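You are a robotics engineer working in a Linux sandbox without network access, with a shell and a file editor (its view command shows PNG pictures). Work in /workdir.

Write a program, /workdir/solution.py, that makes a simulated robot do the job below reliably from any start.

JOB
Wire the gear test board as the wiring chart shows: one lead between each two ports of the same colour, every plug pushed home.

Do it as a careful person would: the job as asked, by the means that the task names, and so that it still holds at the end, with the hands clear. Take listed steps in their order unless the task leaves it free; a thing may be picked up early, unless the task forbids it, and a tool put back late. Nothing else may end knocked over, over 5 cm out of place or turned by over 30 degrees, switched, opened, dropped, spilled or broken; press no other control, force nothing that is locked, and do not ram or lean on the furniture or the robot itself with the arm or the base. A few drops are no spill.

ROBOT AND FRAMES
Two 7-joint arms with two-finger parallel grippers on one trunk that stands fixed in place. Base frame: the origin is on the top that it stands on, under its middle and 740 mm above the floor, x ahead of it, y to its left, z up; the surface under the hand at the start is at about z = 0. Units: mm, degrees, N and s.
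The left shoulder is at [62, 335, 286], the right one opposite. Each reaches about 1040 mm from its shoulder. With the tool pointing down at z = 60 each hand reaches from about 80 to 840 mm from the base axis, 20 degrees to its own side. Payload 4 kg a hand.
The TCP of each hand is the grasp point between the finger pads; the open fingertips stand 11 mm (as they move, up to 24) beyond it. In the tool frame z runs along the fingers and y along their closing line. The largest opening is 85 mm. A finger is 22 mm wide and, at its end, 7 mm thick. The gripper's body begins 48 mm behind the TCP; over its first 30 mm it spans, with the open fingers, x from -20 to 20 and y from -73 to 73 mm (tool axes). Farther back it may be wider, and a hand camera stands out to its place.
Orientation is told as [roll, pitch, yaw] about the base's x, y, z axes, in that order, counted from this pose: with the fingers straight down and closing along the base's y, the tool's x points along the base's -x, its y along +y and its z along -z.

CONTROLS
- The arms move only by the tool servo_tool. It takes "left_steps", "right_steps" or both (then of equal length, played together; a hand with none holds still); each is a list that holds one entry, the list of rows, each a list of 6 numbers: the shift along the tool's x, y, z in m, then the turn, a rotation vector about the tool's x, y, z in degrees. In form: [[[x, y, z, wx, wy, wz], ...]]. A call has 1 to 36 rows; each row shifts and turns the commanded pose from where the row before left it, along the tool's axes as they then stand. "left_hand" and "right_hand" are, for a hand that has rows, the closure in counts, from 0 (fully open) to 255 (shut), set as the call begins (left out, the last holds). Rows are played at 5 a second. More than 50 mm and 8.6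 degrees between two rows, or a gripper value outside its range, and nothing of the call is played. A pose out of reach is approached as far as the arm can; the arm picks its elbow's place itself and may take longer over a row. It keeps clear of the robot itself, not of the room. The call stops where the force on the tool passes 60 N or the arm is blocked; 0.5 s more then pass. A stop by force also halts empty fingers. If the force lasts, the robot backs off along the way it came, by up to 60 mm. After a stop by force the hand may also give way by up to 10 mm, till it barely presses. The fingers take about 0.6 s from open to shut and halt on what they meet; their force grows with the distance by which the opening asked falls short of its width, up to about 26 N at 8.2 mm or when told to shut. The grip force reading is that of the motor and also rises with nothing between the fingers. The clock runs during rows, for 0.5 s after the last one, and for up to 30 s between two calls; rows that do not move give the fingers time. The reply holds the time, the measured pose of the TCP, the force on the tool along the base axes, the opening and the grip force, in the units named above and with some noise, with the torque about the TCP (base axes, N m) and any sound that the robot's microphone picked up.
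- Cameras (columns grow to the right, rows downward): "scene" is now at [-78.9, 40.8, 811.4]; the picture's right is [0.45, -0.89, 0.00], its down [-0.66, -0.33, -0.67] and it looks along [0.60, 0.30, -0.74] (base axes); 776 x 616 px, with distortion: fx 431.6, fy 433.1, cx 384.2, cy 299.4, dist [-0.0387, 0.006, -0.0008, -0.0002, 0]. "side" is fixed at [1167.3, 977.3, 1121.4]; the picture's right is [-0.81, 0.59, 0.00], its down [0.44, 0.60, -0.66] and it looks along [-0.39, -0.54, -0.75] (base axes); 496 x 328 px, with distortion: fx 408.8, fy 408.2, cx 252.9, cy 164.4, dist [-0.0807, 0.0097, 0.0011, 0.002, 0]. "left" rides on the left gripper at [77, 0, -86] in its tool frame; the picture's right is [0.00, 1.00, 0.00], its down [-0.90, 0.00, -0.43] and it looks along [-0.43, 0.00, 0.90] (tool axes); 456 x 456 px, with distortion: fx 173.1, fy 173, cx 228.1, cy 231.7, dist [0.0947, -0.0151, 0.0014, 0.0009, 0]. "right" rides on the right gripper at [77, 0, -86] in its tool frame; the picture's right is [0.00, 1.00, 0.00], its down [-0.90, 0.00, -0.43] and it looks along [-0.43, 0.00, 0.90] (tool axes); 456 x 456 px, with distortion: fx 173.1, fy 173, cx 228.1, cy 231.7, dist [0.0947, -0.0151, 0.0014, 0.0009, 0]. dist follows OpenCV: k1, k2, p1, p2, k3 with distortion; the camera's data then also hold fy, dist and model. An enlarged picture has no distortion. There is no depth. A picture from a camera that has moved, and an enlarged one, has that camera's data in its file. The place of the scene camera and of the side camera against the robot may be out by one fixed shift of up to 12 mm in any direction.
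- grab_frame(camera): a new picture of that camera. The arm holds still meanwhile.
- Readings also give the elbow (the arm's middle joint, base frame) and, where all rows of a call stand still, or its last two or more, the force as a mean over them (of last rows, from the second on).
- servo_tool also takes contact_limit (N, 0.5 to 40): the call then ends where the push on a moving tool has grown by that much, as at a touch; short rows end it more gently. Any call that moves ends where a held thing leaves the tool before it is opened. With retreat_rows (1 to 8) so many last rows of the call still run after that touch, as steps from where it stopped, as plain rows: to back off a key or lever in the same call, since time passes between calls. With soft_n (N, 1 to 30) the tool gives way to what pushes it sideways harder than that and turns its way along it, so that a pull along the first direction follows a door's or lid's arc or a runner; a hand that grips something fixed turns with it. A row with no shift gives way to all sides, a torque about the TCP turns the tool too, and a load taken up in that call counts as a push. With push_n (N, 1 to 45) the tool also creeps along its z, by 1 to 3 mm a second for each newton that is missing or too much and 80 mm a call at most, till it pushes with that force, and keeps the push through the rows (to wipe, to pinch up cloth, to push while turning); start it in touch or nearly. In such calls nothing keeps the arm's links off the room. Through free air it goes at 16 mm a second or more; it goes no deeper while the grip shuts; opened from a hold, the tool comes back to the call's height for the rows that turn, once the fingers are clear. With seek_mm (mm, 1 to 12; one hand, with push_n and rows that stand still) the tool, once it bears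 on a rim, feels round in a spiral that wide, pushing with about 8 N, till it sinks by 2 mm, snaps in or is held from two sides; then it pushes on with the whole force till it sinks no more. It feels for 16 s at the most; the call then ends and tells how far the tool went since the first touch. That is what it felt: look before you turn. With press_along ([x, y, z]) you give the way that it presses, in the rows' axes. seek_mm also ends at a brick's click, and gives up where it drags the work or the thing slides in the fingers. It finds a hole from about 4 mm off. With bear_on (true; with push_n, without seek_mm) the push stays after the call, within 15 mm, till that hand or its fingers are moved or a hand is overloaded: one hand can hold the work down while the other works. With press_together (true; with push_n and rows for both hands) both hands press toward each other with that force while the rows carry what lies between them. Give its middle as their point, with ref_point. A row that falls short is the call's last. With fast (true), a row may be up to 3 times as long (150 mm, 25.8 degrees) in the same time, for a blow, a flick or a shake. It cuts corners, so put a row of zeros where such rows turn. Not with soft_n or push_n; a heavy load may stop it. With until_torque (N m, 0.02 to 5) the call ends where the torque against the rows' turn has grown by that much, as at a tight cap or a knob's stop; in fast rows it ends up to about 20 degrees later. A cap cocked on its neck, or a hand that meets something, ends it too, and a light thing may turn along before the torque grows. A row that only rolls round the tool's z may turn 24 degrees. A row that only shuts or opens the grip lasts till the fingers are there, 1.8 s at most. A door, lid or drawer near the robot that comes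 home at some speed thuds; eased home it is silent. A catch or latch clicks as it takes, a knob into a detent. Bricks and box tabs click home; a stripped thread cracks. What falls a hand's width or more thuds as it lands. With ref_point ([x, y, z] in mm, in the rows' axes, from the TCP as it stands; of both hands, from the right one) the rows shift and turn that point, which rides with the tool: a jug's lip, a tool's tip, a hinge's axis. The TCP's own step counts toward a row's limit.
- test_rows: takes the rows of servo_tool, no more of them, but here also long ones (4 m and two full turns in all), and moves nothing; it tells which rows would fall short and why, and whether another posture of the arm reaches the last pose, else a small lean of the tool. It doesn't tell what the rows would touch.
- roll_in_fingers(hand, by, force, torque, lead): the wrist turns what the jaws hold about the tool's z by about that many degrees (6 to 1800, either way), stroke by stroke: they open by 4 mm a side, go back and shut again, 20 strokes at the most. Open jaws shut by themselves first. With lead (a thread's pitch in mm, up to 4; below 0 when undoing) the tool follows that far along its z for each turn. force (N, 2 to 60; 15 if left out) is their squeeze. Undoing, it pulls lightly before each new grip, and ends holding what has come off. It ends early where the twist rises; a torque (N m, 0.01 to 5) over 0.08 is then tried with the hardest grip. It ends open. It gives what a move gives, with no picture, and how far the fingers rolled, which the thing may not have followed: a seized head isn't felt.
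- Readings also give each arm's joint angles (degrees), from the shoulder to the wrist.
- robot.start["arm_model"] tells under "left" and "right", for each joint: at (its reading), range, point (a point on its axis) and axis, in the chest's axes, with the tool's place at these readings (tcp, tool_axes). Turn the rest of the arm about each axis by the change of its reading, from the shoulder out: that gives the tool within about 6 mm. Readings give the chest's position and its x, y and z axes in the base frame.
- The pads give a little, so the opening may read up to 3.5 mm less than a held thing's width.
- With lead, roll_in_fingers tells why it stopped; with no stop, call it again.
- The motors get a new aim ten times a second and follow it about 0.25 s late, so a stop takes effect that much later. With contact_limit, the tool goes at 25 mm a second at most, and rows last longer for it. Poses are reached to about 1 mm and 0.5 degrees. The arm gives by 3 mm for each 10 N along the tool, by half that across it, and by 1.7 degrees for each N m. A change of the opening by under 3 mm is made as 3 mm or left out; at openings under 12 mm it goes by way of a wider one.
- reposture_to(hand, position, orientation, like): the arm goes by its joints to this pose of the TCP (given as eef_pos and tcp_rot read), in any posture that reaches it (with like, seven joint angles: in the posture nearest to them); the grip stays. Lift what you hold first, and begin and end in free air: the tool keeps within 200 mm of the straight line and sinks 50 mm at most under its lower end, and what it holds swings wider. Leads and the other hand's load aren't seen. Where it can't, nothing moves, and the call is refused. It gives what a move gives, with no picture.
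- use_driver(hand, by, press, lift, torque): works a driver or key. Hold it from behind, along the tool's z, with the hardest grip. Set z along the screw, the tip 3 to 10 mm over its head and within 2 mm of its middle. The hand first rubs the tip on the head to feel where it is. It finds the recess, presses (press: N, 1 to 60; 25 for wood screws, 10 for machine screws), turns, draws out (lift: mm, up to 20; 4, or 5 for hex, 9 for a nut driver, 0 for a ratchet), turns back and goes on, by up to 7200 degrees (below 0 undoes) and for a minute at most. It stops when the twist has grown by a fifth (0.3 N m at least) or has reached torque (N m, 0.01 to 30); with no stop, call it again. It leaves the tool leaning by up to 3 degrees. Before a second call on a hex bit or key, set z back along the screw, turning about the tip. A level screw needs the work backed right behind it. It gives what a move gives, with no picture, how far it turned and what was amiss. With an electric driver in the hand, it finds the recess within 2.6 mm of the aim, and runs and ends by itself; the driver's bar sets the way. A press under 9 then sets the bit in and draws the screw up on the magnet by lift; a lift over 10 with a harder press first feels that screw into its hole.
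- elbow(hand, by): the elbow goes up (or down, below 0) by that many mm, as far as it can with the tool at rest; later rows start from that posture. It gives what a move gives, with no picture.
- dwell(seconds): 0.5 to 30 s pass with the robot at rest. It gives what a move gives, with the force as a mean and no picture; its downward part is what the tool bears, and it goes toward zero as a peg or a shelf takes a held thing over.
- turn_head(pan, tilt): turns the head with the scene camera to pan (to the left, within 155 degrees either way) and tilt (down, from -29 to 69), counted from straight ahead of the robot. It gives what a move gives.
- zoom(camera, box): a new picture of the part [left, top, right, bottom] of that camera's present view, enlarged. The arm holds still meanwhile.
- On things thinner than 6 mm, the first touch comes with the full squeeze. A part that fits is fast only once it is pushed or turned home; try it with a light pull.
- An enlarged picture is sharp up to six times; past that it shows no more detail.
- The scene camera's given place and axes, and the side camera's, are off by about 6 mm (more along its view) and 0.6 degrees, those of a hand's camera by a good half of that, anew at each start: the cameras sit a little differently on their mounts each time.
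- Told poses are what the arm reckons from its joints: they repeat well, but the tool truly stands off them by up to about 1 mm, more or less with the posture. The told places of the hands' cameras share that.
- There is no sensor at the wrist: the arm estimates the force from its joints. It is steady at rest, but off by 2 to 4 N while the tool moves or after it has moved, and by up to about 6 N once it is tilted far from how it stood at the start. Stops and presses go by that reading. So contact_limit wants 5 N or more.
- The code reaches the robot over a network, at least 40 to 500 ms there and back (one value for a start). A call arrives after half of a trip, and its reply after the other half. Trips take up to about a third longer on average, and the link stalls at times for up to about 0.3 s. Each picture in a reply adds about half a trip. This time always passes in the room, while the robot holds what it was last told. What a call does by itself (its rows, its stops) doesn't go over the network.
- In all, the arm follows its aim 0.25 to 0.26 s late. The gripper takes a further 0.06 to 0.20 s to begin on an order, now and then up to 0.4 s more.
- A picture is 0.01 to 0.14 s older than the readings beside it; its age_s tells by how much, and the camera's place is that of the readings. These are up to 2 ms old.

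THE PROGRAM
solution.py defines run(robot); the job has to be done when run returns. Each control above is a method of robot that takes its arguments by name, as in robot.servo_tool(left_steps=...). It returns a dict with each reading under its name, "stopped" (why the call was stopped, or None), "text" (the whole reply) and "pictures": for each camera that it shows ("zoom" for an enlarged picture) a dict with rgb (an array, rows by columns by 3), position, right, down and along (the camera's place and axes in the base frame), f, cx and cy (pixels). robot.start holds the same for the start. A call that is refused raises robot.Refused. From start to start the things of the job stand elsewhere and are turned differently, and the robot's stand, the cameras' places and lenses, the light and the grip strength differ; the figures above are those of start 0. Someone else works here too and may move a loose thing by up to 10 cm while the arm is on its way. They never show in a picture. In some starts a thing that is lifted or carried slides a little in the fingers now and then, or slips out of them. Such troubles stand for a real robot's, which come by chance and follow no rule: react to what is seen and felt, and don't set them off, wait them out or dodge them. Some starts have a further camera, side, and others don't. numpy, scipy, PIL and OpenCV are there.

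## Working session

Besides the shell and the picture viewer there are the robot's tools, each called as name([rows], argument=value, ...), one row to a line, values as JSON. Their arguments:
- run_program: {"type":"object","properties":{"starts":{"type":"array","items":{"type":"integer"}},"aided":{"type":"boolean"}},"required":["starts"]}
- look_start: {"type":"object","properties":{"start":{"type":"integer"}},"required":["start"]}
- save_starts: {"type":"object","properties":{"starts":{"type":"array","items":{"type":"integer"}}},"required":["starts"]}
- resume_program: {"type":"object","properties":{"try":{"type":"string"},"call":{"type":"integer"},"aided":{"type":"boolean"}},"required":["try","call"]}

Start 0 reads:
time_s: 0.0
left_eef_pos: [411.2, 473.5, 335.5]
left_tcp_rot: [0.1, 0.0, 0.0]
left_wrist_force: [0.0, 0.0, 0.0]
left_ft_torque: [0.0, 0.0, 0.0]
left_opening: 85.3
left_grasp_force: 0.0
left_joint angles: [23.1, 12.9, 57.5, 92.0, -10.9, 81.1, -144.6]
left_elbow: [154.1, 299.1, 695.0]
right_eef_pos: [375.2, 28.7, 345.6]
right_tcp_rot: [0.0, 0.0, 0.0]
right_wrist_force: [0.0, 0.0, 0.0]
right_ft_torque: [0.0, 0.0, 0.0]
right_opening: 85.3
right_grasp_force: 0.0
right_joint angles: [49.5, 22.8, 1.5, 70.5, -0.6, 86.6, 132.0]
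right_elbow: [169.8, -209.0, 673.9]
chest position: [0.0, 0.2, 285.8]
chest axes: [[1.0, -0.0002, 0.0], [0.0002, 1.0, 0.0], [0.0, 0.0, 1.0]]
head pan, tilt: [26.7, 48.0]
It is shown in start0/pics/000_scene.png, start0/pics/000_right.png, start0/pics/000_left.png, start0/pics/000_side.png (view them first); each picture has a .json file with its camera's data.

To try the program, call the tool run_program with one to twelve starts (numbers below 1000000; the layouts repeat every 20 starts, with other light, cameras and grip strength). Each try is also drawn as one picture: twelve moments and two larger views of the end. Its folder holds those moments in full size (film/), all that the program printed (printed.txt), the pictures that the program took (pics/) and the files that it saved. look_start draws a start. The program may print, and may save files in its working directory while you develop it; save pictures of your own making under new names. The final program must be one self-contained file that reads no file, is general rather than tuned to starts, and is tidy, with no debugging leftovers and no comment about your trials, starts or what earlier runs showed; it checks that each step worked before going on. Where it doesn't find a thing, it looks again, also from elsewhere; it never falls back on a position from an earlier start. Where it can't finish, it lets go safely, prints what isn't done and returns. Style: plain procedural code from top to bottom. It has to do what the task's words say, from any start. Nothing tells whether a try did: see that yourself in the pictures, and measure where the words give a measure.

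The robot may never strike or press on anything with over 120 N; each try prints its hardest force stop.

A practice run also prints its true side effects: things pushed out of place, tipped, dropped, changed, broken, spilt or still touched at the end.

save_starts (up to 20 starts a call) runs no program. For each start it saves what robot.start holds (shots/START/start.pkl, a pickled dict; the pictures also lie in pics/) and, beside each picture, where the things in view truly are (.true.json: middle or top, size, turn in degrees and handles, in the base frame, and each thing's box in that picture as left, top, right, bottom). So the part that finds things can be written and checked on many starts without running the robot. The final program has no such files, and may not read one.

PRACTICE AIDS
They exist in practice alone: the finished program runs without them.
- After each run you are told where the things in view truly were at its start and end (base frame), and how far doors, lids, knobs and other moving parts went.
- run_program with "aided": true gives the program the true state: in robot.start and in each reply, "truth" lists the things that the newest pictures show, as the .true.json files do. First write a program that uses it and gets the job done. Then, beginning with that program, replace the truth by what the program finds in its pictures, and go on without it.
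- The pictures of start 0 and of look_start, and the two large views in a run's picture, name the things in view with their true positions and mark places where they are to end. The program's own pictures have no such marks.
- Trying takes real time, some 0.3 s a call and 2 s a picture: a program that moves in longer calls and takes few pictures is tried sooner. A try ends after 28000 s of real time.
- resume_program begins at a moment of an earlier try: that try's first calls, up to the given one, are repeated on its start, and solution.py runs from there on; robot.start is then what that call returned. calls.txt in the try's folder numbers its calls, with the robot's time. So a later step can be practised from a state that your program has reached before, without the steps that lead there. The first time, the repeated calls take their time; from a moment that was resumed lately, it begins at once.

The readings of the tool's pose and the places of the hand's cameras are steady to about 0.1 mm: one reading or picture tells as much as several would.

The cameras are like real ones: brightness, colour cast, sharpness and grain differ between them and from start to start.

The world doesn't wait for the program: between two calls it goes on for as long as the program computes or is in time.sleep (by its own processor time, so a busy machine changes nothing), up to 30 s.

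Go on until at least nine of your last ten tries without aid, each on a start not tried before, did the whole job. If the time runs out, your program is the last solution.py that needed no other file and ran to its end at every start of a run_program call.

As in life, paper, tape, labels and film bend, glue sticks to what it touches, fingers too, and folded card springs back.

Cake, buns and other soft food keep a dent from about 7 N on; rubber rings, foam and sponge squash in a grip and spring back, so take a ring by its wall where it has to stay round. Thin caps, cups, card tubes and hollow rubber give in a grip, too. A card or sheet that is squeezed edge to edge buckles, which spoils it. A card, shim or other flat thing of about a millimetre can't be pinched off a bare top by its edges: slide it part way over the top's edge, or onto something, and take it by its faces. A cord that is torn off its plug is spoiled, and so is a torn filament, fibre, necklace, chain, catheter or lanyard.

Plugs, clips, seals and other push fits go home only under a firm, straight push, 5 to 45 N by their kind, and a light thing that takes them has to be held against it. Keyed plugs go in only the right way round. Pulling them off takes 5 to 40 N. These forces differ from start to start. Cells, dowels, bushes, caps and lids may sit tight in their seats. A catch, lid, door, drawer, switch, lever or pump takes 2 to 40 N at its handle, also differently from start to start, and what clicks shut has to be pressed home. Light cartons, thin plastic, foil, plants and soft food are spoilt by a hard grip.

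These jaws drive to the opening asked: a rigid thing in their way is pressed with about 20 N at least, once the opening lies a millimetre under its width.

```bash
cd /workdir; ls -laR . | head -50; for f in start0/pics/*.json; do echo $f; cat $f; echo; done; nproc; free -g; python3 -c "import cv2, scipy, numpy; print(cv2.__version__, scipy.__version__, numpy.__version__)"
```

```text
.:
total 16
drwxr-xr-x  4 agent agent 4096 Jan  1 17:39 .
drwxr-xr-x 22 root  root  4096 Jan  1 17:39 ..
drwxr-xr-x  2 agent agent 4096 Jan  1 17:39 pics
drwxr-xr-x  3 agent agent 4096 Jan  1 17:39 start0

./pics:
total 8
drwxr-xr-x 2 agent agent 4096 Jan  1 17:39 .
drwxr-xr-x 4 agent agent 4096 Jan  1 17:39 ..

./start0:
total 12
drwxr-xr-x 3 agent agent 4096 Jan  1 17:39 .
drwxr-xr-x 4 agent agent 4096 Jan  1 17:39 ..
drwxr-xr-x 2 agent agent 4096 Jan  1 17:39 pics

./start0/pics:
total 1608
drwxr-xr-x 2 agent agent   4096 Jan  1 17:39 .
drwxr-xr-x 3 agent agent   4096 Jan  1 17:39 ..
-rw-r--r-- 1 agent agent    271 Jan  1  1970 000_left.json
-rw-r--r-- 1 agent agent 276072 Jan  1  1970 000_left.png
-rw-r--r-- 1 agent agent    270 Jan  1  1970 000_right.json
-rw-r--r-- 1 agent agent 329244 Jan  1  1970 000_right.png
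-rw-r--r-- 1 agent agent    272 Jan  1  1970 000_scene.json
-rw-r--r-- 1 agent agent 713533 Jan  1  1970 000_scene.png
-rw-r--r-- 1 agent agent    273 Jan  1  1970 000_side.json
-rw-r--r-- 1 agent agent 291013 Jan  1  1970 000_side.png
start0/pics/000_left.json
{"position": [334.5, 474.0, 422.2], "right": [-0.0011, 1.0, 0.0027], "down": [0.9029, -0.0002, 0.4299], "along": [0.4299, 0.0028, -0.9029], "f": 173.1, "cx": 228.1, "cy": 231.7, "fy": 173.0, "dist": [0.0947, -0.0151, 0.0014, 0.0009, 0], "model": "radial", "age_s": 0.108}
start0/pics/000_right.json
{"position": [297.7, 27.9, 431.6], "right": [-0.0007, 1.0, 0.0022], "down": [0.9027, -0.0003, 0.4303], "along": [0.4303, 0.0023, -0.9027], "f": 173.1, "cx": 228.1, "cy": 231.7, "fy": 173.0, "dist": [0.0947, -0.0151, 0.0014, 0.0009, 0], "model": "radial", "age_s": 0.124}
start0/pics/000_scene.json
{"position": [-78.9, 40.8, 811.4], "right": [0.4491, -0.8935, 0.0], "down": [-0.6641, -0.3338, -0.669], "along": [0.5978, 0.3005, -0.7432], "f": 431.6, "cx": 384.2, "cy": 299.4, "fy": 433.1, "dist": [-0.0387, 0.006, -0.0008, -0.0002, 0], "model": "radial", "age_s": 0.111}
start0/pics/000_side.json
{"position": [1167.3, 977.3, 1121.4], "right": [-0.8078, 0.5894, 0.0], "down": [0.4406, 0.604, -0.6641], "along": [-0.3914, -0.5365, -0.7476], "f": 408.8, "cx": 252.9, "cy": 164.4, "fy": 408.2, "dist": [-0.0807, 0.0097, 0.0011, 0.002, 0], "model": "radial", "age_s": 0.104}
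2
               total        used        free      shared  buff/cache   available
Mem:               3           0           3           0           0           3
Swap:              0           0           0
4.12.0 1.16.1 2.3.5
```

View /workdir/start0/pics/000_scene.png

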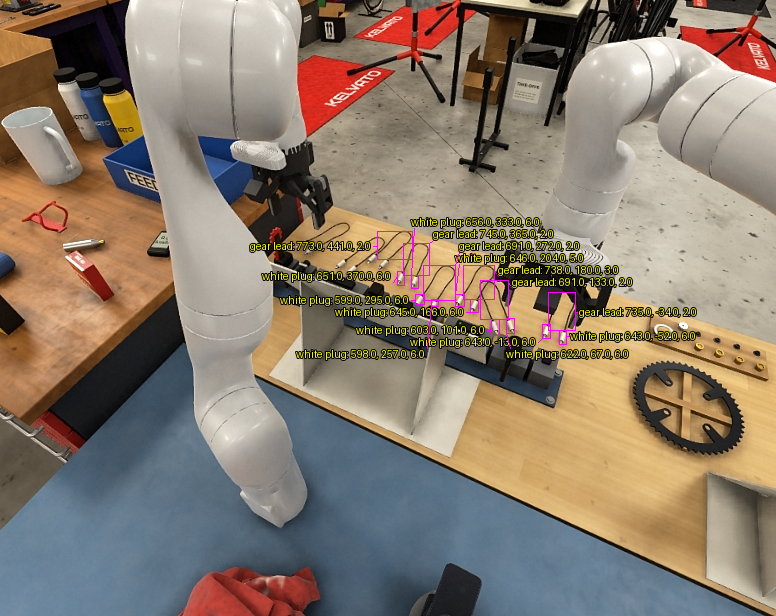

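View /workdir/start0/pics/000_right.png

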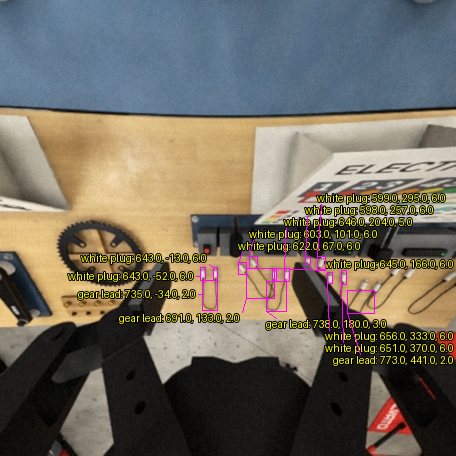

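View /workdir/start0/pics/000_left.png

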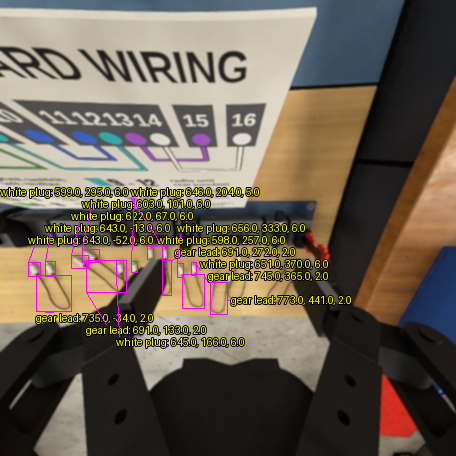

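View /workdir/start0/pics/000_side.png

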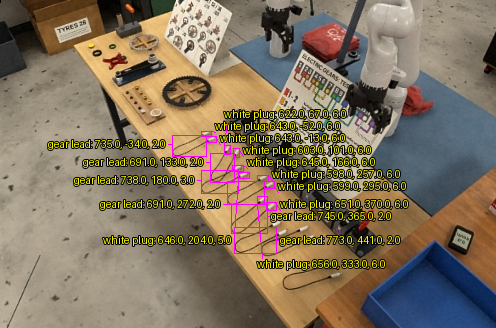

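save_starts(starts=[0,1,2,3,4,5,6,7,8,9,10,11,12,13,14,15,16,17,18,19])

```text
shots/0: start.pkl, pics/000_scene.true.json, pics/000_right.true.json, pics/000_left.true.json, pics/000_side.true.json
shots/1: start.pkl, pics/000_scene.true.json, pics/000_right.true.json, pics/000_left.true.json, pics/000_side.true.json
shots/2: start.pkl, pics/000_scene.true.json, pics/000_right.true.json, pics/000_left.true.json, pics/000_side.true.json
shots/3: start.pkl, pics/000_scene.true.json, pics/000_right.true.json, pics/000_left.true.json, pics/000_side.true.json
shots/4: start.pkl, pics/000_scene.true.json, pics/000_right.true.json, pics/000_left.true.json, pics/000_side.true.json
shots/5: start.pkl, pics/000_scene.true.json, pics/000_right.true.json, pics/000_left.true.json, pics/000_side.true.json
shots/6: start.pkl, pics/000_scene.true.json, pics/000_right.true.json, pics/000_left.true.json, pics/000_side.true.json
shots/7: start.pkl, pics/000_scene.true.json, pics/000_right.true.json, pics/000_left.true.json, pics/000_side.true.json
shots/8: start.pkl, pics/000_scene.true.json, pics/000_right.true.json, pics/000_left.true.json, pics/000_side.true.json
shots/9: start.pkl, pics/000_scene.true.json, pics/000_right.true.json, pics/000_left.true.json, pics/000_side.true.json
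shots/10: start.pkl, pics/000_scene.true.json, pics/000_right.true.json, pics/000_left.true.json, pics/000_side.true.json
shots/11: start.pkl, pics/000_scene.true.json, pics/000_right.true.json, pics/000_left.true.json, pics/000_side.true.json
shots/12: start.pkl, pics/000_scene.true.json, pics/000_right.true.json, pics/000_left.true.json, pics/000_side.true.json
shots/13: start.pkl, pics/000_scene.true.json, pics/000_right.true.json, pics/000_left.true.json, pics/000_side.true.json
shots/14: start.pkl, pics/000_scene.true.json, pics/000_right.true.json, pics/000_left.true.json, pics/000_side.true.json
shots/15: start.pkl, pics/000_scene.true.json, pics/000_right.true.json, pics/000_left.true.json, pics/000_side.true.json
shots/16: start.pkl, pics/000_scene.true.json, pics/000_right.true.json, pics/000_left.true.json, pics/000_side.true.json
shots/17: start.pkl, pics/000_scene.true.json, pics/000_right.true.json, pics/000_left.true.json, pics/000_side.true.json
shots/18: start.pkl, pics/000_scene.true.json, pics/000_right.true.json, pics/000_left.true.json, pics/000_side.true.json
shots/19: start.pkl, pics/000_scene.true.json, pics/000_right.true.json, pics/000_left.true.json, pics/000_side.true.json
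```

```bash
cd /workdir; ls -la shots/0 shots/0/pics; cat shots/0/pics/000_scene.true.json; echo; cat shots/0/pics/000_side.true.json; python3 -c "
import pickle
s=pickle.load(open('shots/0/start.pkl','rb'))
for k,v in s.items():
    if k=='pictures':
        for c,p in v.items(): print(c,{a:(b.shape if hasattr(b,'shape') else b) for a,b in p.items()})
    else: print(k,':',v)
"
```

```text
shots/0:
total 3116
drwxr-xr-x  3 agent agent    4096 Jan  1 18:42 .
drwxr-xr-x 22 agent agent    4096 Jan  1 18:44 ..
drwxr-xr-x  2 agent agent    4096 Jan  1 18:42 pics
-rw-r--r--  1 agent agent 3175226 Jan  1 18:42 start.pkl

shots/0/pics:
total 1616
drwxr-xr-x 2 agent agent   4096 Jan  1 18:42 .
drwxr-xr-x 3 agent agent   4096 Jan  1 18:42 ..
-rw-r--r-- 1 agent agent    271 Jan  1  1970 000_left.json
-rw-r--r-- 1 agent agent 261918 Jan  1  1970 000_left.png
-rw-r--r-- 1 agent agent   2793 Jan  1  1970 000_left.true.json
-rw-r--r-- 1 agent agent    270 Jan  1  1970 000_right.json
-rw-r--r-- 1 agent agent 331924 Jan  1  1970 000_right.png
-rw-r--r-- 1 agent agent   2775 Jan  1  1970 000_right.true.json
-rw-r--r-- 1 agent agent    272 Jan  1  1970 000_scene.json
-rw-r--r-- 1 agent agent 726943 Jan  1  1970 000_scene.png
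-rw-r--r-- 1 agent agent   2833 Jan  1  1970 000_scene.true.json
-rw-r--r-- 1 agent agent    273 Jan  1  1970 000_side.json
-rw-r--r-- 1 agent agent 285841 Jan  1  1970 000_side.png
-rw-r--r-- 1 agent agent   2833 Jan  1  1970 000_side.true.json
{"time_s": 0.0, "things": [{"name": "gear lead", "centre": [735.0, -34.0, 2.0], "corners": [[792.0, -20.0, 2.0], [664.0, -14.0, 5.0], [663.0, -52.0, 5.0], [788.0, -51.0, 2.0]], "top_z": 5.0, "box": [548, 292, 575, 330]}, {"name": "white plug", "centre": [643.0, -52.0, 6.0], "size": [11.0, 11.0, 46.0], "yaw": 89.0, "tilt": 90, "foot_top_z": [0.0, 11.0], "box": [559, 330, 566, 344]}, {"name": "white plug", "centre": [643.0, -13.0, 6.0], "size": [11.0, 11.0, 46.0], "yaw": 89.0, "tilt": 90, "foot_top_z": [0.0, 11.0], "box": [542, 324, 550, 338]}, {"name": "gear lead", "centre": [691.0, 133.0, 2.0], "corners": [[744.0, 147.0, 2.0], [731.0, 176.0, 2.0], [620.0, 112.0, 5.0], [640.0, 79.0, 5.0]], "top_z": 5.0, "box": [480, 280, 508, 319]}, {"name": "white plug", "centre": [622.0, 67.0, 6.0], "size": [11.0, 11.0, 46.0], "yaw": 122.0, "tilt": 90, "foot_top_z": [0.0, 11.0], "box": [506, 318, 514, 333]}, {"name": "white plug", "centre": [603.0, 101.0, 6.0], "size": [11.0, 11.0, 46.0], "yaw": 122.0, "tilt": 90, "foot_top_z": [0.0, 11.0], "box": [491, 319, 499, 335]}, {"name": "gear lead", "centre": [738.0, 180.0, 3.0], "corners": [[797.0, 189.0, 2.0], [666.0, 203.0, 5.0], [666.0, 166.0, 6.0], [790.0, 161.0, 4.0]], "top_z": 6.0, "box": [463, 265, 494, 299]}, {"name": "white plug", "centre": [645.0, 166.0, 6.0], "size": [11.0, 11.0, 46.0], "yaw": 89.0, "tilt": 89, "foot_top_z": [-1.0, 13.0], "box": [470, 299, 478, 312]}, {"name": "white plug", "centre": [646.0, 204.0, 5.0], "size": [11.0, 11.0, 46.0], "yaw": 86.0, "tilt": 90, "foot_top_z": [-1.0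, 12.0], "box": [455, 294, 464, 306]}, {"name": "gear lead", "centre": [691.0, 272.0, 2.0], "corners": [[748.0, 285.0, 2.0], [620.0, 294.0, 5.0], [619.0, 256.0, 5.0], [744.0, 254.0, 2.0]], "top_z": 5.0, "box": [423, 265, 455, 300]}, {"name": "white plug", "centre": [598.0, 257.0, 6.0], "size": [11.0, 11.0, 46.0], "yaw": 88.0, "tilt": 90, "foot_top_z": [0.0, 11.0], "box": [431, 299, 438, 306]}, {"name": "white plug", "centre": [599.0, 295.0, 6.0], "size": [11.0, 11.0, 46.0], "yaw": 88.0, "tilt": 90, "foot_top_z": [0.0, 11.0], "box": [415, 294, 424, 304]}, {"name": "gear lead", "centre": [745.0, 365.0, 2.0], "corners": [[802.0, 359.0, 2.0], [799.0, 388.0, 2.0], [671.0, 373.0, 5.0], [677.0, 336.0, 5.0]], "top_z": 5.0, "box": [403, 243, 429, 275]}, {"name": "white plug", "centre": [656.0, 333.0, 6.0], "size": [11.0, 11.0, 46.0], "yaw": 98.0, "tilt": 90, "foot_top_z": [0.0, 11.0], "box": [411, 275, 418, 288]}, {"name": "white plug", "centre": [651.0, 370.0, 6.0], "size": [11.0, 11.0, 46.0], "yaw": 98.0, "tilt": 90, "foot_top_z": [0.0, 11.0], "box": [397, 271, 404, 285]}, {"name": "gear lead", "centre": [773.0, 441.0, 2.0], "corners": [[831.0, 448.0, 2.0], [705.0, 469.0, 5.0], [699.0, 431.0, 5.0], [824.0, 417.0, 2.0]], "top_z": 5.0, "box": [377, 231, 412, 259]}]}
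{"time_s": 0.0, "things": [{"name": "gear lead", "centre": [735.0, -34.0, 2.0], "corners": [[792.0, -20.0, 2.0], [664.0, -14.0, 5.0], [663.0, -52.0, 5.0], [788.0, -51.0, 2.0]], "top_z": 5.0, "box": [172, 135, 206, 156]}, {"name": "white plug", "centre": [643.0, -52.0, 6.0], "size": [11.0, 11.0, 46.0], "yaw": 89.0, "tilt": 90, "foot_top_z": [0.0, 11.0], "box": [201, 131, 211, 136]}, {"name": "white plug", "centre": [643.0, -13.0, 6.0], "size": [11.0, 11.0, 46.0], "yaw": 89.0, "tilt": 90, "foot_top_z": [0.0, 11.0], "box": [206, 136, 216, 142]}, {"name": "gear lead", "centre": [691.0, 133.0, 2.0], "corners": [[744.0, 147.0, 2.0], [731.0, 176.0, 2.0], [620.0, 112.0, 5.0], [640.0, 79.0, 5.0]], "top_z": 5.0, "box": [210, 153, 234, 182]}, {"name": "white plug", "centre": [622.0, 67.0, 6.0], "size": [11.0, 11.0, 46.0], "yaw": 122.0, "tilt": 90, "foot_top_z": [0.0, 11.0], "box": [224, 145, 230, 154]}, {"name": "white plug", "centre": [603.0, 101.0, 6.0], "size": [11.0, 11.0, 46.0], "yaw": 122.0, "tilt": 90, "foot_top_z": [0.0, 11.0], "box": [233, 148, 239, 157]}, {"name": "gear lead", "centre": [738.0, 180.0, 3.0], "corners": [[797.0, 189.0, 2.0], [666.0, 203.0, 5.0], [666.0, 166.0, 6.0], [790.0, 161.0, 4.0]], "top_z": 6.0, "box": [201, 170, 238, 193]}, {"name": "white plug", "centre": [645.0, 166.0, 6.0], "size": [11.0, 11.0, 46.0], "yaw": 89.0, "tilt": 89, "foot_top_z": [-1.0, 13.0], "box": [232, 165, 243, 171]}, {"name": "white plug", "centre": [646.0, 204.0, 5.0], "size": [11.0, 11.0, 46.0], "yaw": 86.0, "tilt": 90, "foot_top_z": [-1.0, 12.0], "box": [238, 172, 249, 178]}, {"name": "gear lead", "centre": [691.0, 272.0, 2.0], "corners": [[748.0, 285.0, 2.0], [620.0, 294.0, 5.0], [619.0, 256.0, 5.0], [744.0, 254.0, 2.0]], "top_z": 5.0, "box": [227, 181, 264, 204]}, {"name": "white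 plug", "centre": [598.0, 257.0, 6.0], "size": [11.0, 11.0, 46.0], "yaw": 88.0, "tilt": 90, "foot_top_z": [0.0, 11.0], "box": [257, 175, 268, 181]}, {"name": "white plug", "centre": [599.0, 295.0, 6.0], "size": [11.0, 11.0, 46.0], "yaw": 88.0, "tilt": 90, "foot_top_z": [0.0, 11.0], "box": [264, 181, 274, 188]}, {"name": "gear lead", "centre": [745.0, 365.0, 2.0], "corners": [[802.0, 359.0, 2.0], [799.0, 388.0, 2.0], [671.0, 373.0, 5.0], [677.0, 336.0, 5.0]], "top_z": 5.0, "box": [231, 204, 267, 233]}, {"name": "white plug", "centre": [656.0, 333.0, 6.0], "size": [11.0, 11.0, 46.0], "yaw": 98.0, "tilt": 90, "foot_top_z": [0.0, 11.0], "box": [257, 196, 267, 204]}, {"name": "white plug", "centre": [651.0, 370.0, 6.0], "size": [11.0, 11.0, 46.0], "yaw": 98.0, "tilt": 90, "foot_top_z": [0.0, 11.0], "box": [266, 202, 276, 210]}, {"name": "gear lead", "centre": [773.0, 441.0, 2.0], "corners": [[831.0, 448.0, 2.0], [705.0, 469.0, 5.0], [699.0, 431.0, 5.0], [824.0, 417.0, 2.0]], "top_z": 5.0, "box": [234, 227, 276, 253]}]}stopped : None
text : time_s: 0.0
left_eef_pos: [411.2, 473.5, 335.5]
left_tcp_rot: [0.1, 0.0, 0.0]
left_wrist_force: [0.0, 0.0, 0.0]
left_ft_torque: [0.0, 0.0, 0.0]
left_opening: 85.3
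left_grasp_force: 0.0
left_joint angles: [23.1, 12.9, 57.5, 92.0, -10.9, 81.1, -144.6]
left_elbow: [154.1, 299.1, 695.0]
right_eef_pos: [375.2, 28.7, 345.6]
right_tcp_rot: [0.0, 0.0, 0.0]
right_wrist_force: [0.0, 0.0, 0.0]
right_ft_torque: [0.0, 0.0, 0.0]
right_opening: 85.3
right_grasp_force: 0.0
right_joint angles: [49.5, 22.8, 1.5, 70.5, -0.6, 86.6, 132.0]
right_elbow: [169.8, -209.0, 673.9]
chest position: [0.0, 0.2, 285.8]
chest axes: [[1.0, -0.0002, 0.0], [0.0002, 1.0, 0.0], [0.0, 0.0, 1.0]]
head pan, tilt: [26.7, 48.0]
time_s : 0.0
left_eef_pos : [411.2, 473.5, 335.5]
left_tcp_rot : [0.1, 0.0, 0.0]
left_wrist_force : [0.0, 0.0, 0.0]
left_ft_torque : [0.0, 0.0, 0.0]
left_opening : 85.3
left_grasp_force : 0.0
left_joint angles : [23.1, 12.9, 57.5, 92.0, -10.9, 81.1, -144.6]
left_elbow : [154.1, 299.1, 695.0]
right_eef_pos : [375.2, 28.7, 345.6]
right_tcp_rot : [0.0, 0.0, 0.0]
right_wrist_force : [0.0, 0.0, 0.0]
right_ft_torque : [0.0, 0.0, 0.0]
right_opening : 85.3
right_grasp_force : 0.0
right_joint angles : [49.5, 22.8, 1.5, 70.5, -0.6, 86.6, 132.0]
right_elbow : [169.8, -209.0, 673.9]
chest position : [0.0, 0.2, 285.8]
chest axes : [[1.0, -0.0002, 0.0], [0.0002, 1.0, 0.0], [0.0, 0.0, 1.0]]
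head pan, tilt : [26.7, 48.0]
scene {'position': (3,), 'right': (3,), 'down': (3,), 'along': (3,), 'f': 431.6, 'cx': 384.2, 'cy': 299.4, 'fy': 433.1, 'dist': (5,), 'model': 'radial', 'age_s': 0.111, 'rgb': (616, 776, 3)}
right {'position': (3,), 'right': (3,), 'down': (3,), 'along': (3,), 'f': 173.1, 'cx': 228.1, 'cy': 231.7, 'fy': 173.0, 'dist': (5,), 'model': 'radial', 'age_s': 0.124, 'rgb': (456, 456, 3)}
left {'position': (3,), 'right': (3,), 'down': (3,), 'along': (3,), 'f': 173.1, 'cx': 228.1, 'cy': 231.7, 'fy': 173.0, 'dist': (5,), 'model': 'radial', 'age_s': 0.108, 'rgb': (456, 456, 3)}
side {'position': (3,), 'right': (3,), 'down': (3,), 'along': (3,), 'f': 408.8, 'cx': 252.9, 'cy': 164.4, 'fy': 408.2, 'dist': (5,), 'model': 'radial', 'age_s': 0.104, 'rgb': (328, 496, 3)}
arm_model : {'left': {'at': [23.12, 12.88, 57.48, 92.04, -10.92, 81.08, -144.65], 'range': [[-175.0, 175.0], [-126.0, 126.0], [-175.0, 175.0], [2.0, 145.0], [-175.0, 175.0], [-117.0, 117.0], [-175.0, 175.0]], 'point': [[60.0, 330.0, -128.3], [62.1, 334.9, 0.0], [107.7, 322.4, 205.1], [154.3, 298.8, 409.0], [325.6, 412.9, 375.6], [411.0, 473.4, 359.3], [411.2, 473.4, 191.8]], 'axis': [[0.0, 0.0, -1.0], [0.3926, 0.9197, 0.0], [0.205, -0.0875, 0.9748], [-0.545, 0.8171, 0.188], [0.8052, 0.5725, -0.1545], [-0.5794, 0.8151, 0.0008], [0.0001, 0.001, -1.0]], 'slides': [False, False, False, False, False, False, False], 'tcp': [411.2, 473.6, 49.8], 'tool_axes': [[-1.0, -0.001, -0.0001], [-0.001, 1.0, 0.001], [0.0001, 0.001, -1.0]]}, 'right': {'at': [49.46, 22.83, 1.51, 70.51, -0.58, 86.63, 131.97], 'range': [[-175.0, 175.0], [-126.0, 126.0], [-175.0, 175.0], [2.0, 145.0], [-175.0, 175.0], [-117.0, 117.0], [-175.0, 175.0]], 'point': [[60.0, -330.0, -128.3], [64.1, -333.5, 0.0], [122.0, -275.6, 193.9], [170.3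, -209.3, 387.8], [304.7, -50.3, 375.6], [375.2, 28.4, 369.5], [375.2, 28.6, 202.0]], 'axis': [[0.0, 0.0, 1.0], [-0.76, 0.6499, 0.0], [-0.2521, -0.2948, -0.9217], [-0.744, 0.6681, -0.0102], [-0.6675, -0.7424, 0.058], [-0.7436, 0.6686, -0.0001], [-0.0005, -0.0005, 1.0]], 'slides': [False, False, False, False, False, False, False], 'tcp': [375.3, 28.7, 60.0], 'tool_axes': [[-1.0, -0.0003, -0.0005], [-0.0003, 1.0, 0.0005], [0.0005, 0.0005, -1.0]]}}
```

```bash
cd /workdir; mkdir -p v; python3 -c "
import cv2, numpy as np
for s in [0,1,2,3]:
    a=cv2.imread(f'shots/{s}/pics/000_scene.png')
    b=cv2.imread(f'shots/{s}/pics/000_side.png')
    print(a.shape,b.shape)
s=0
b=cv2.imread(f'shots/{s}/pics/000_side.png')
cv2.imwrite('v/a.png',cv2.resize(b,None,fx=3,fy=3,interpolation=cv2.INTER_CUBIC))
b=cv2.imread(f'shots/{s}/pics/000_scene.png')
cv2.imwrite('v/b.png',cv2.resize(b[180:480,230:630],None,fx=3.5,fy=3.5,interpolation=cv2.INTER_CUBIC))
b=cv2.imread(f'shots/{s}/pics/000_left.png')
c=cv2.imread(f'shots/{s}/pics/000_right.png')
cv2.imwrite('v/c.png',cv2.resize(np.hstack([c,b]),None,fx=2,fy=2,interpolation=cv2.INTER_CUBIC))
"
```

```text
(616, 776, 3) (328, 496, 3)
(616, 776, 3) (328, 496, 3)
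(616, 776, 3) (328, 496, 3)
(616, 776, 3) (328, 496, 3)
```

View /workdir/v/a.png

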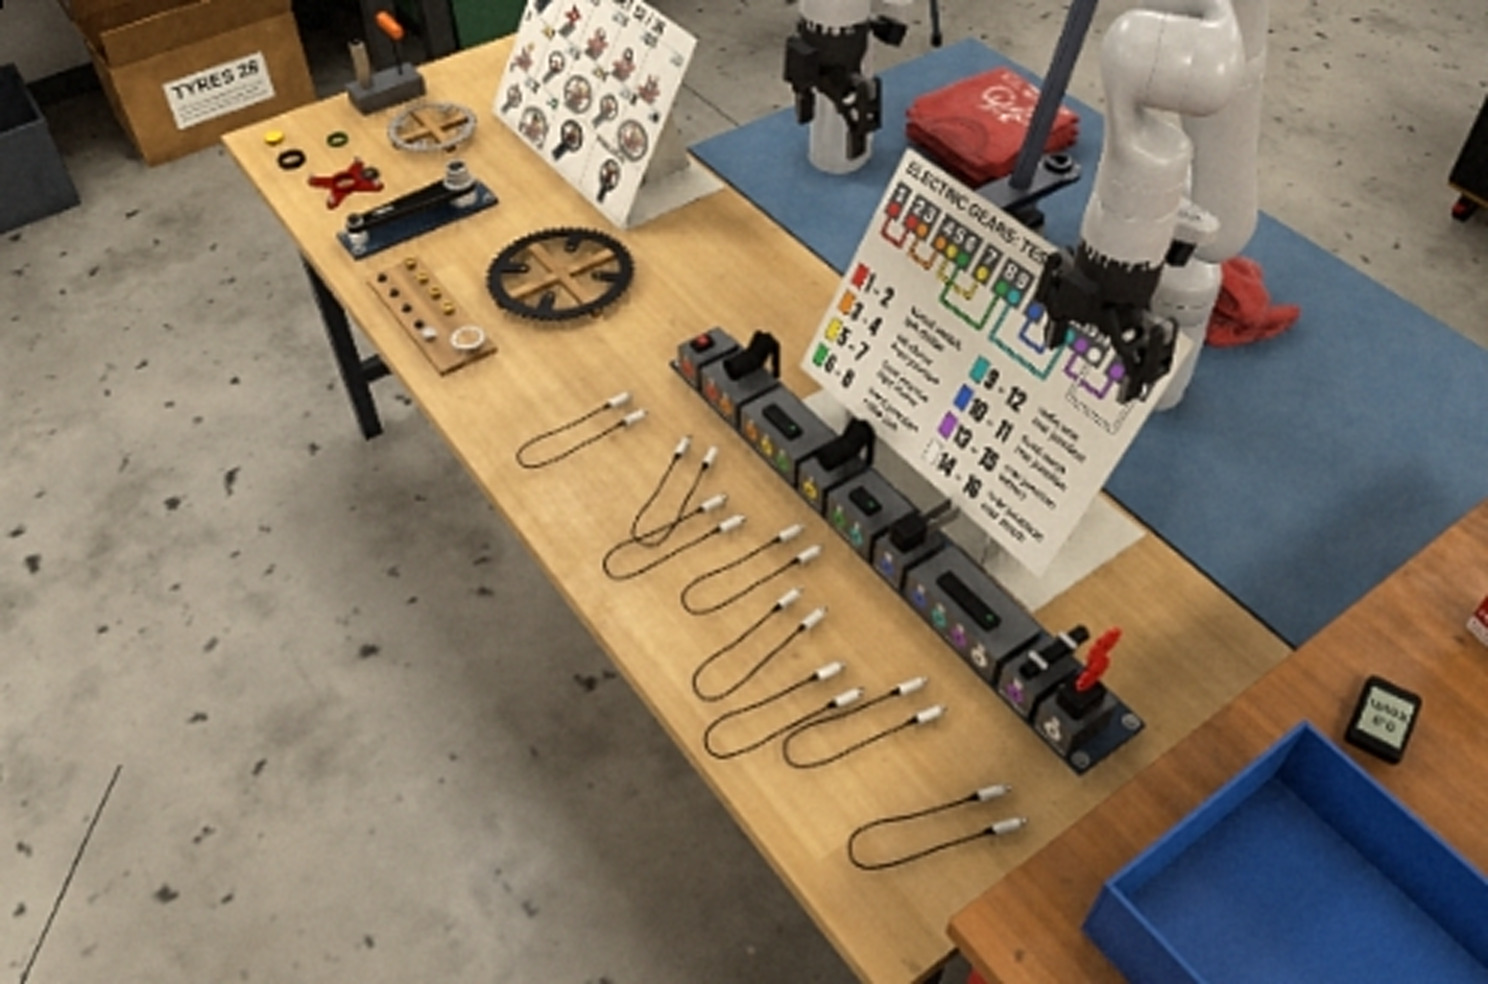

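View /workdir/v/b.png

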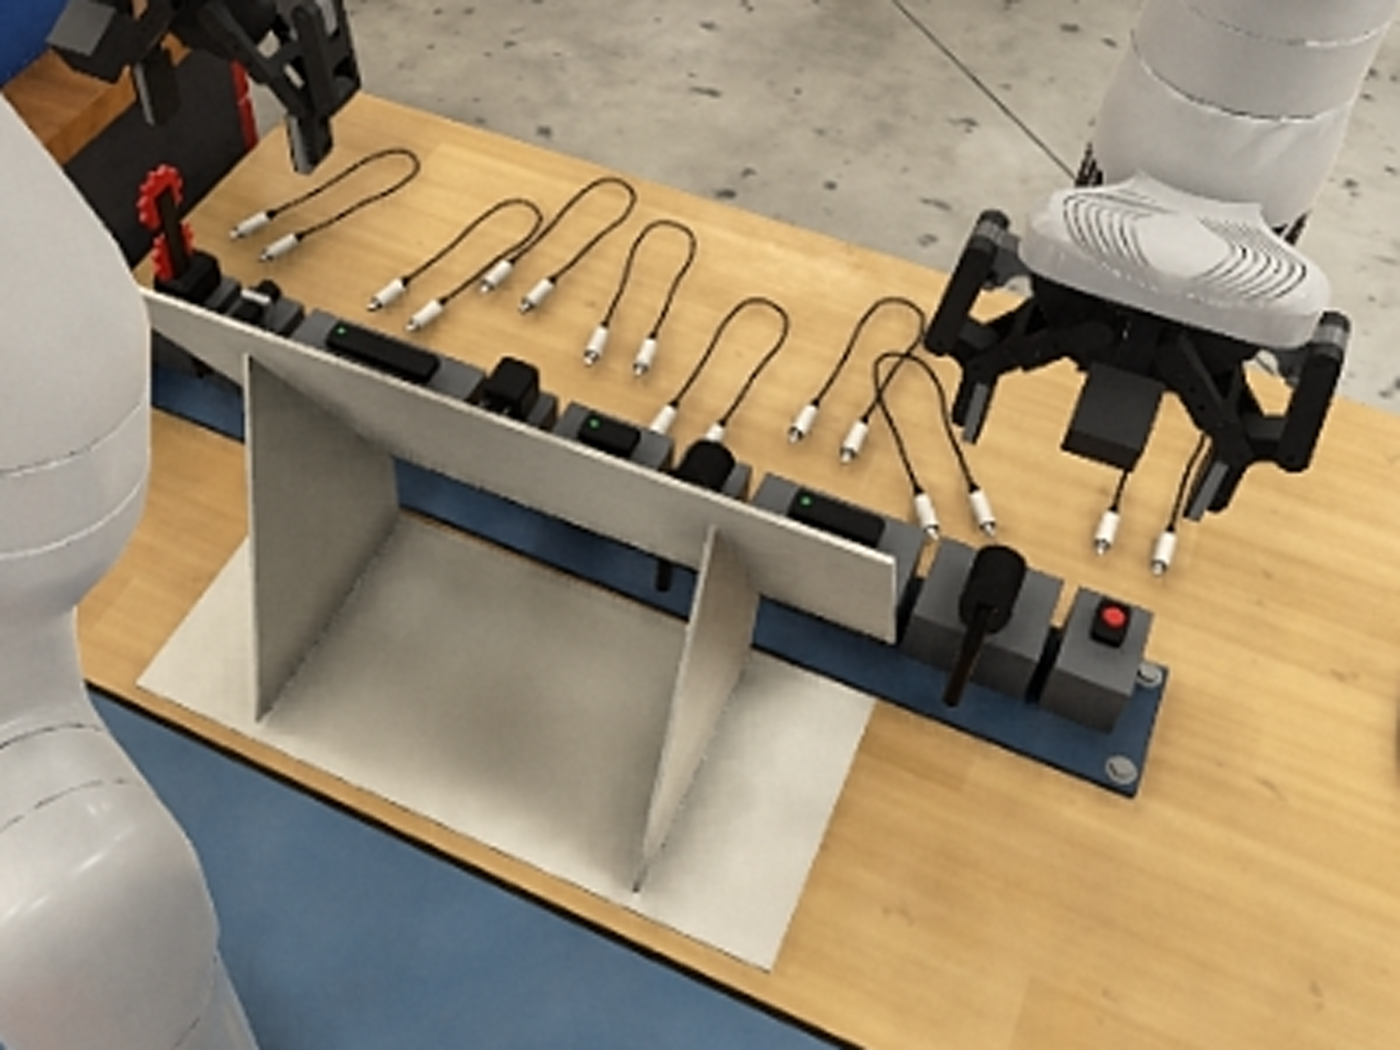

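View /workdir/v/c.png

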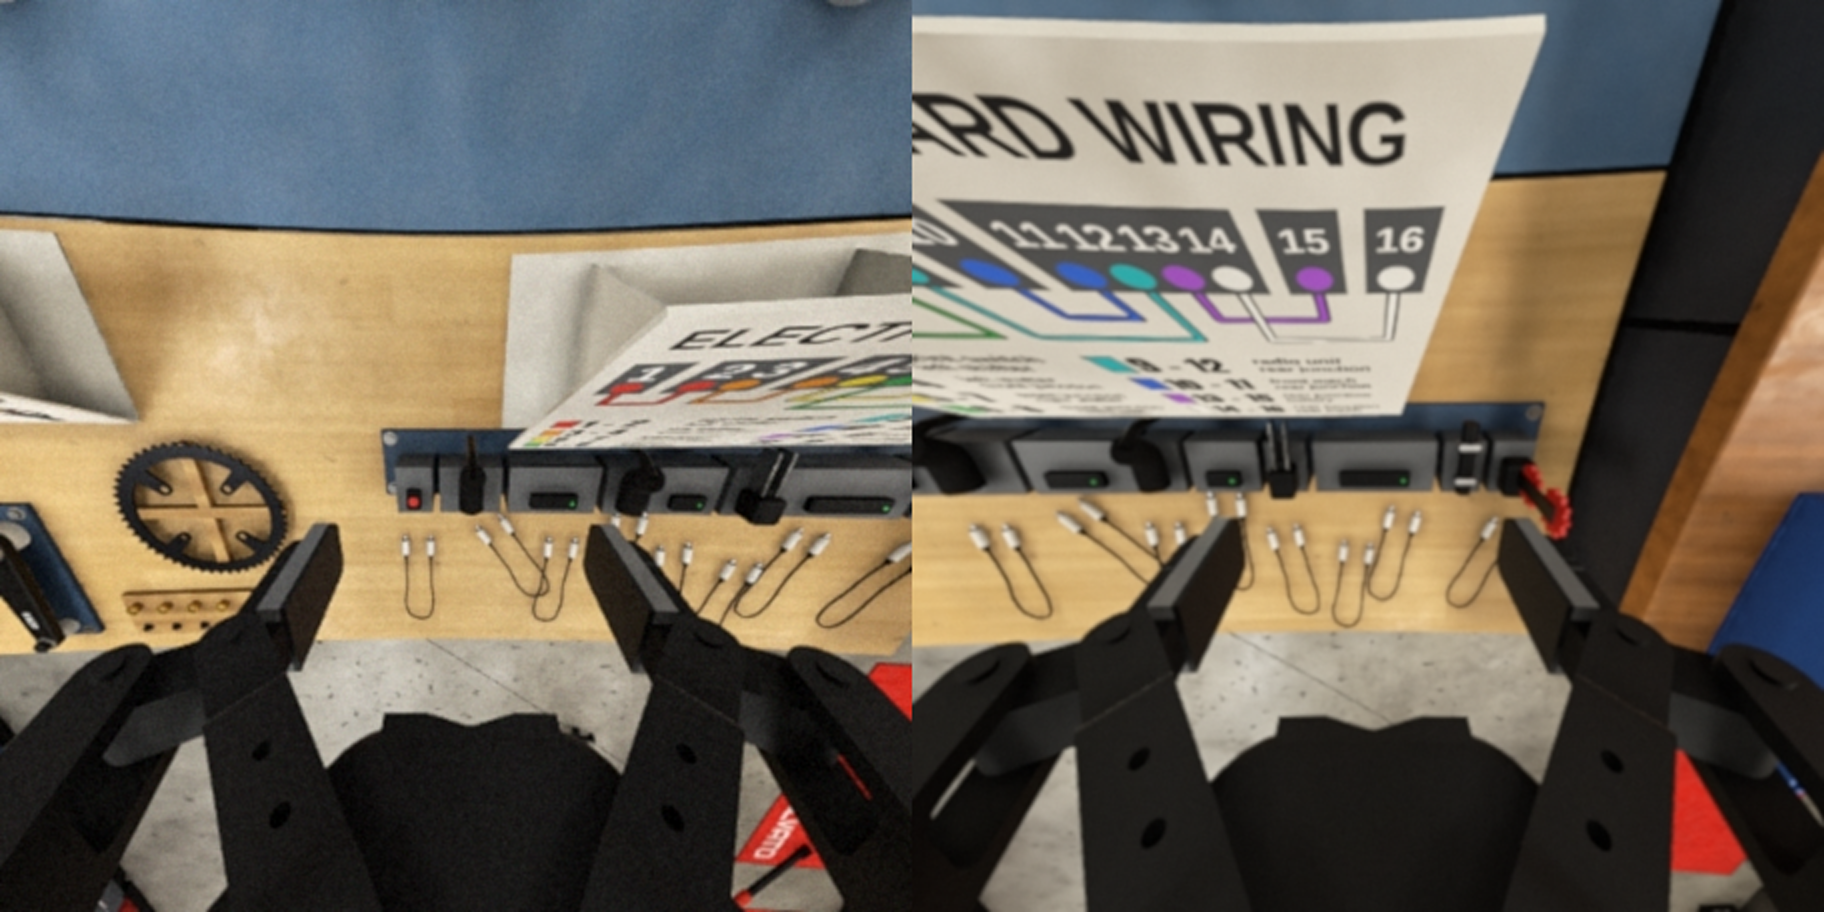

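```bash
cd /workdir; python3 -c "
import cv2, numpy as np
for k in range(2):
    ims=[]
    for s in range(k*10,k*10+10):
        b=cv2.imread(f'shots/{s}/pics/000_side.png')
        cv2.putText(b,str(s),(5,25),0,0.9,(0,255,255),2)
        ims.append(b)
    ims+= [np.zeros_like(b)]*2
    cv2.imwrite(f'v/side{k}.png',np.vstack([np.hstack(ims[i*3:i*3+3]) for i in range(4)]))
"
python3 - <<'E'
import json,pickle
for s in range(20):
    st=pickle.load(open(f'/workdir/shots/{s}/start.pkl','rb'))
    print(s,st['left_eef_pos'],st['right_eef_pos'],st['left_tcp_rot'],st['right_tcp_rot'],st['chest position'],st['head pan, tilt'], list(st['pictures']), st['pictures']['left']['f'], st['pictures']['right']['f'])
    names=set()
    for c in ['scene','side','left','right']:
        t=json.load(open(f'/workdir/shots/{s}/pics/000_{c}.true.json'))
        names|={x['name'] for x in t['things']}
    print('   ',names)
E
```

```text
0 [411.2, 473.5, 335.5] [375.2, 28.7, 345.6] [0.1, 0.0, 0.0] [0.0, 0.0, 0.0] [0.0, 0.2, 285.8] [26.7, 48.0] ['scene', 'right', 'left', 'side'] 173.1 173.1
    {'gear lead', 'white plug'}
1 [417.8, 346.3, 331.1] [498.8, -335.7, 330.8] [0.1, 0.1, -0.1] [0.0, 0.0, 0.0] [0.0, 0.0, 285.7] [13.1, 51.0] ['scene', 'right', 'left', 'side'] 173.1 173.1
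    {'gear lead', 'white plug'}
2 [412.7, 353.8, 363.5] [375.8, -15.4, 341.4] [0.0, -0.1, 0.0] [0.0, 0.0, 0.0] [0.0, 0.1, 285.7] [23.6, 53.6] ['scene', 'right', 'left', 'side'] 173.1 173.1
    {'gear lead', 'white plug'}
3 [518.4, 426.0, 322.5] [373.6, -43.7, 412.8] [0.0, 0.0, 0.0] [0.0, -0.1, 0.0] [0.1, -0.0, 285.8] [32.7, 56.5] ['scene', 'right', 'left', 'side'] 173.1 173.1
    {'gear lead', 'white plug'}
4 [493.1, 416.4, 317.5] [498.8, -335.3, 316.9] [0.0, 0.0, 0.0] [0.0, 0.0, 0.0] [0.1, 0.2, 285.9] [27.3, 50.6] ['scene', 'right', 'left', 'side'] 173.1 173.1
    {'gear lead', 'white plug'}
5 [414.6, 420.8, 375.6] [376.0, 8.9, 347.0] [0.0, 0.0, 0.0] [0.1, 0.0, 0.0] [-0.1, -0.0, 285.8] [23.9, 49.8] ['scene', 'right', 'left', 'side'] 173.1 173.1
    {'gear lead', 'white plug'}
6 [375.4, 267.2, 348.3] [372.1, -54.2, 327.1] [0.0, -0.2, 0.0] [0.0, 0.0, 0.0] [0.0, 0.1, 285.8] [10.9, 46.2] ['scene', 'right', 'left', 'side'] 173.1 173.1
    {'gear lead', 'white plug'}
7 [307.6, 216.4, 414.9] [369.1, -70.0, 348.9] [0.0, 0.0, 0.0] [-0.1, 0.1, 0.0] [0.1, 0.1, 285.7] [8.0, 46.0] ['scene', 'right', 'left', 'side'] 173.1 173.1
    {'gear lead', 'white plug'}
8 [395.5, 474.5, 391.6] [374.6, -36.4, 351.0] [0.0, -0.1, -0.1] [0.0, 0.0, 0.0] [-0.0, -0.1, 285.7] [18.1, 42.5] ['scene', 'right', 'left', 'side'] 173.1 173.1
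    {'gear lead', 'white plug'}
9 [514.1, 359.1, 314.3] [374.6, -34.4, 311.5] [0.0, 0.0, 0.0] [0.0, 0.0, 0.0] [0.1, -0.1, 285.7] [8.7, 46.8] ['scene', 'right', 'left', 'side'] 173.1 173.1
    {'gear lead', 'white plug'}
10 [457.8, 504.6, 343.8] [374.1, -40.4, 338.9] [0.1, 0.0, 0.0] [0.0, 0.0, 0.0] [0.2, -0.1, 285.9] [19.3, 46.4] ['scene', 'right', 'left', 'side'] 173.1 173.1
    {'gear lead', 'white plug'}
11 [444.4, 313.4, 363.8] [498.4, -335.3, 364.1] [0.0, 0.0, 0.1] [0.1, 0.0, -0.1] [0.0, 0.0, 285.6] [10.1, 44.2] ['scene', 'right', 'left', 'side'] 173.1 173.1
    {'gear lead', 'white plug'}
12 [365.5, 278.8, 347.7] [498.9, -335.5, 348.3] [0.0, 0.0, 0.1] [0.0, -0.1, 0.0] [0.1, -0.1, 285.8] [30.7, 37.7] ['scene', 'right', 'left', 'side'] 173.1 173.1
    {'gear lead', 'white plug'}
13 [400.1, 368.5, 379.5] [371.1, -58.4, 336.4] [0.0, -0.1, 0.1] [0.1, 0.0, 0.1] [0.0, -0.0, 285.8] [7.7, 48.8] ['scene', 'right', 'left', 'side'] 173.1 173.1
    {'gear lead', 'white plug'}
14 [307.3, 216.4, 412.1] [499.4, -335.3, 244.3] [0.2, -0.1, -0.2] [0.0, -0.1, 0.0] [-0.1, -0.1, 285.9] [11.7, 48.7] ['scene', 'right', 'left', 'side'] 173.1 173.1
    {'gear lead', 'white plug'}
15 [444.9, 404.4, 326.6] [374.9, -32.6, 343.6] [0.0, 0.0, 0.0] [0.0, -0.1, 0.0] [0.0, 0.1, 285.9] [9.6, 46.3] ['scene', 'right', 'left', 'side'] 173.1 173.1
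    {'gear lead', 'white plug'}
16 [351.0, 296.3, 397.8] [366.2, -86.6, 403.0] [-0.1, 0.0, -0.1] [0.0, 0.0, 0.0] [0.0, 0.0, 285.9] [12.1, 44.9] ['scene', 'right', 'left', 'side'] 173.1 173.1
    {'gear lead', 'white plug'}
17 [381.1, 259.0, 389.6] [374.0, -35.6, 410.4] [-0.1, -0.1, -0.1] [0.0, 0.0, 0.1] [0.0, -0.0, 286.0] [17.1, 45.8] ['scene', 'right', 'left', 'side'] 173.1 173.1
    {'gear lead', 'white plug'}
18 [401.0, 367.2, 339.6] [372.2, -56.6, 316.2] [-0.1, 0.1, 0.1] [-0.1, -0.2, 0.0] [-0.1, 0.0, 285.9] [14.5, 52.8] ['scene', 'right', 'left', 'side'] 173.1 173.1
    {'gear lead', 'white plug'}
19 [420.0, 345.8, 360.8] [372.3, -54.4, 352.3] [0.0, -0.1, 0.0] [-0.1, 0.0, 0.0] [-0.1, 0.1, 285.8] [9.1, 46.7] ['scene', 'right', 'left', 'side'] 173.1 173.1
    {'gear lead', 'white plug'}
```

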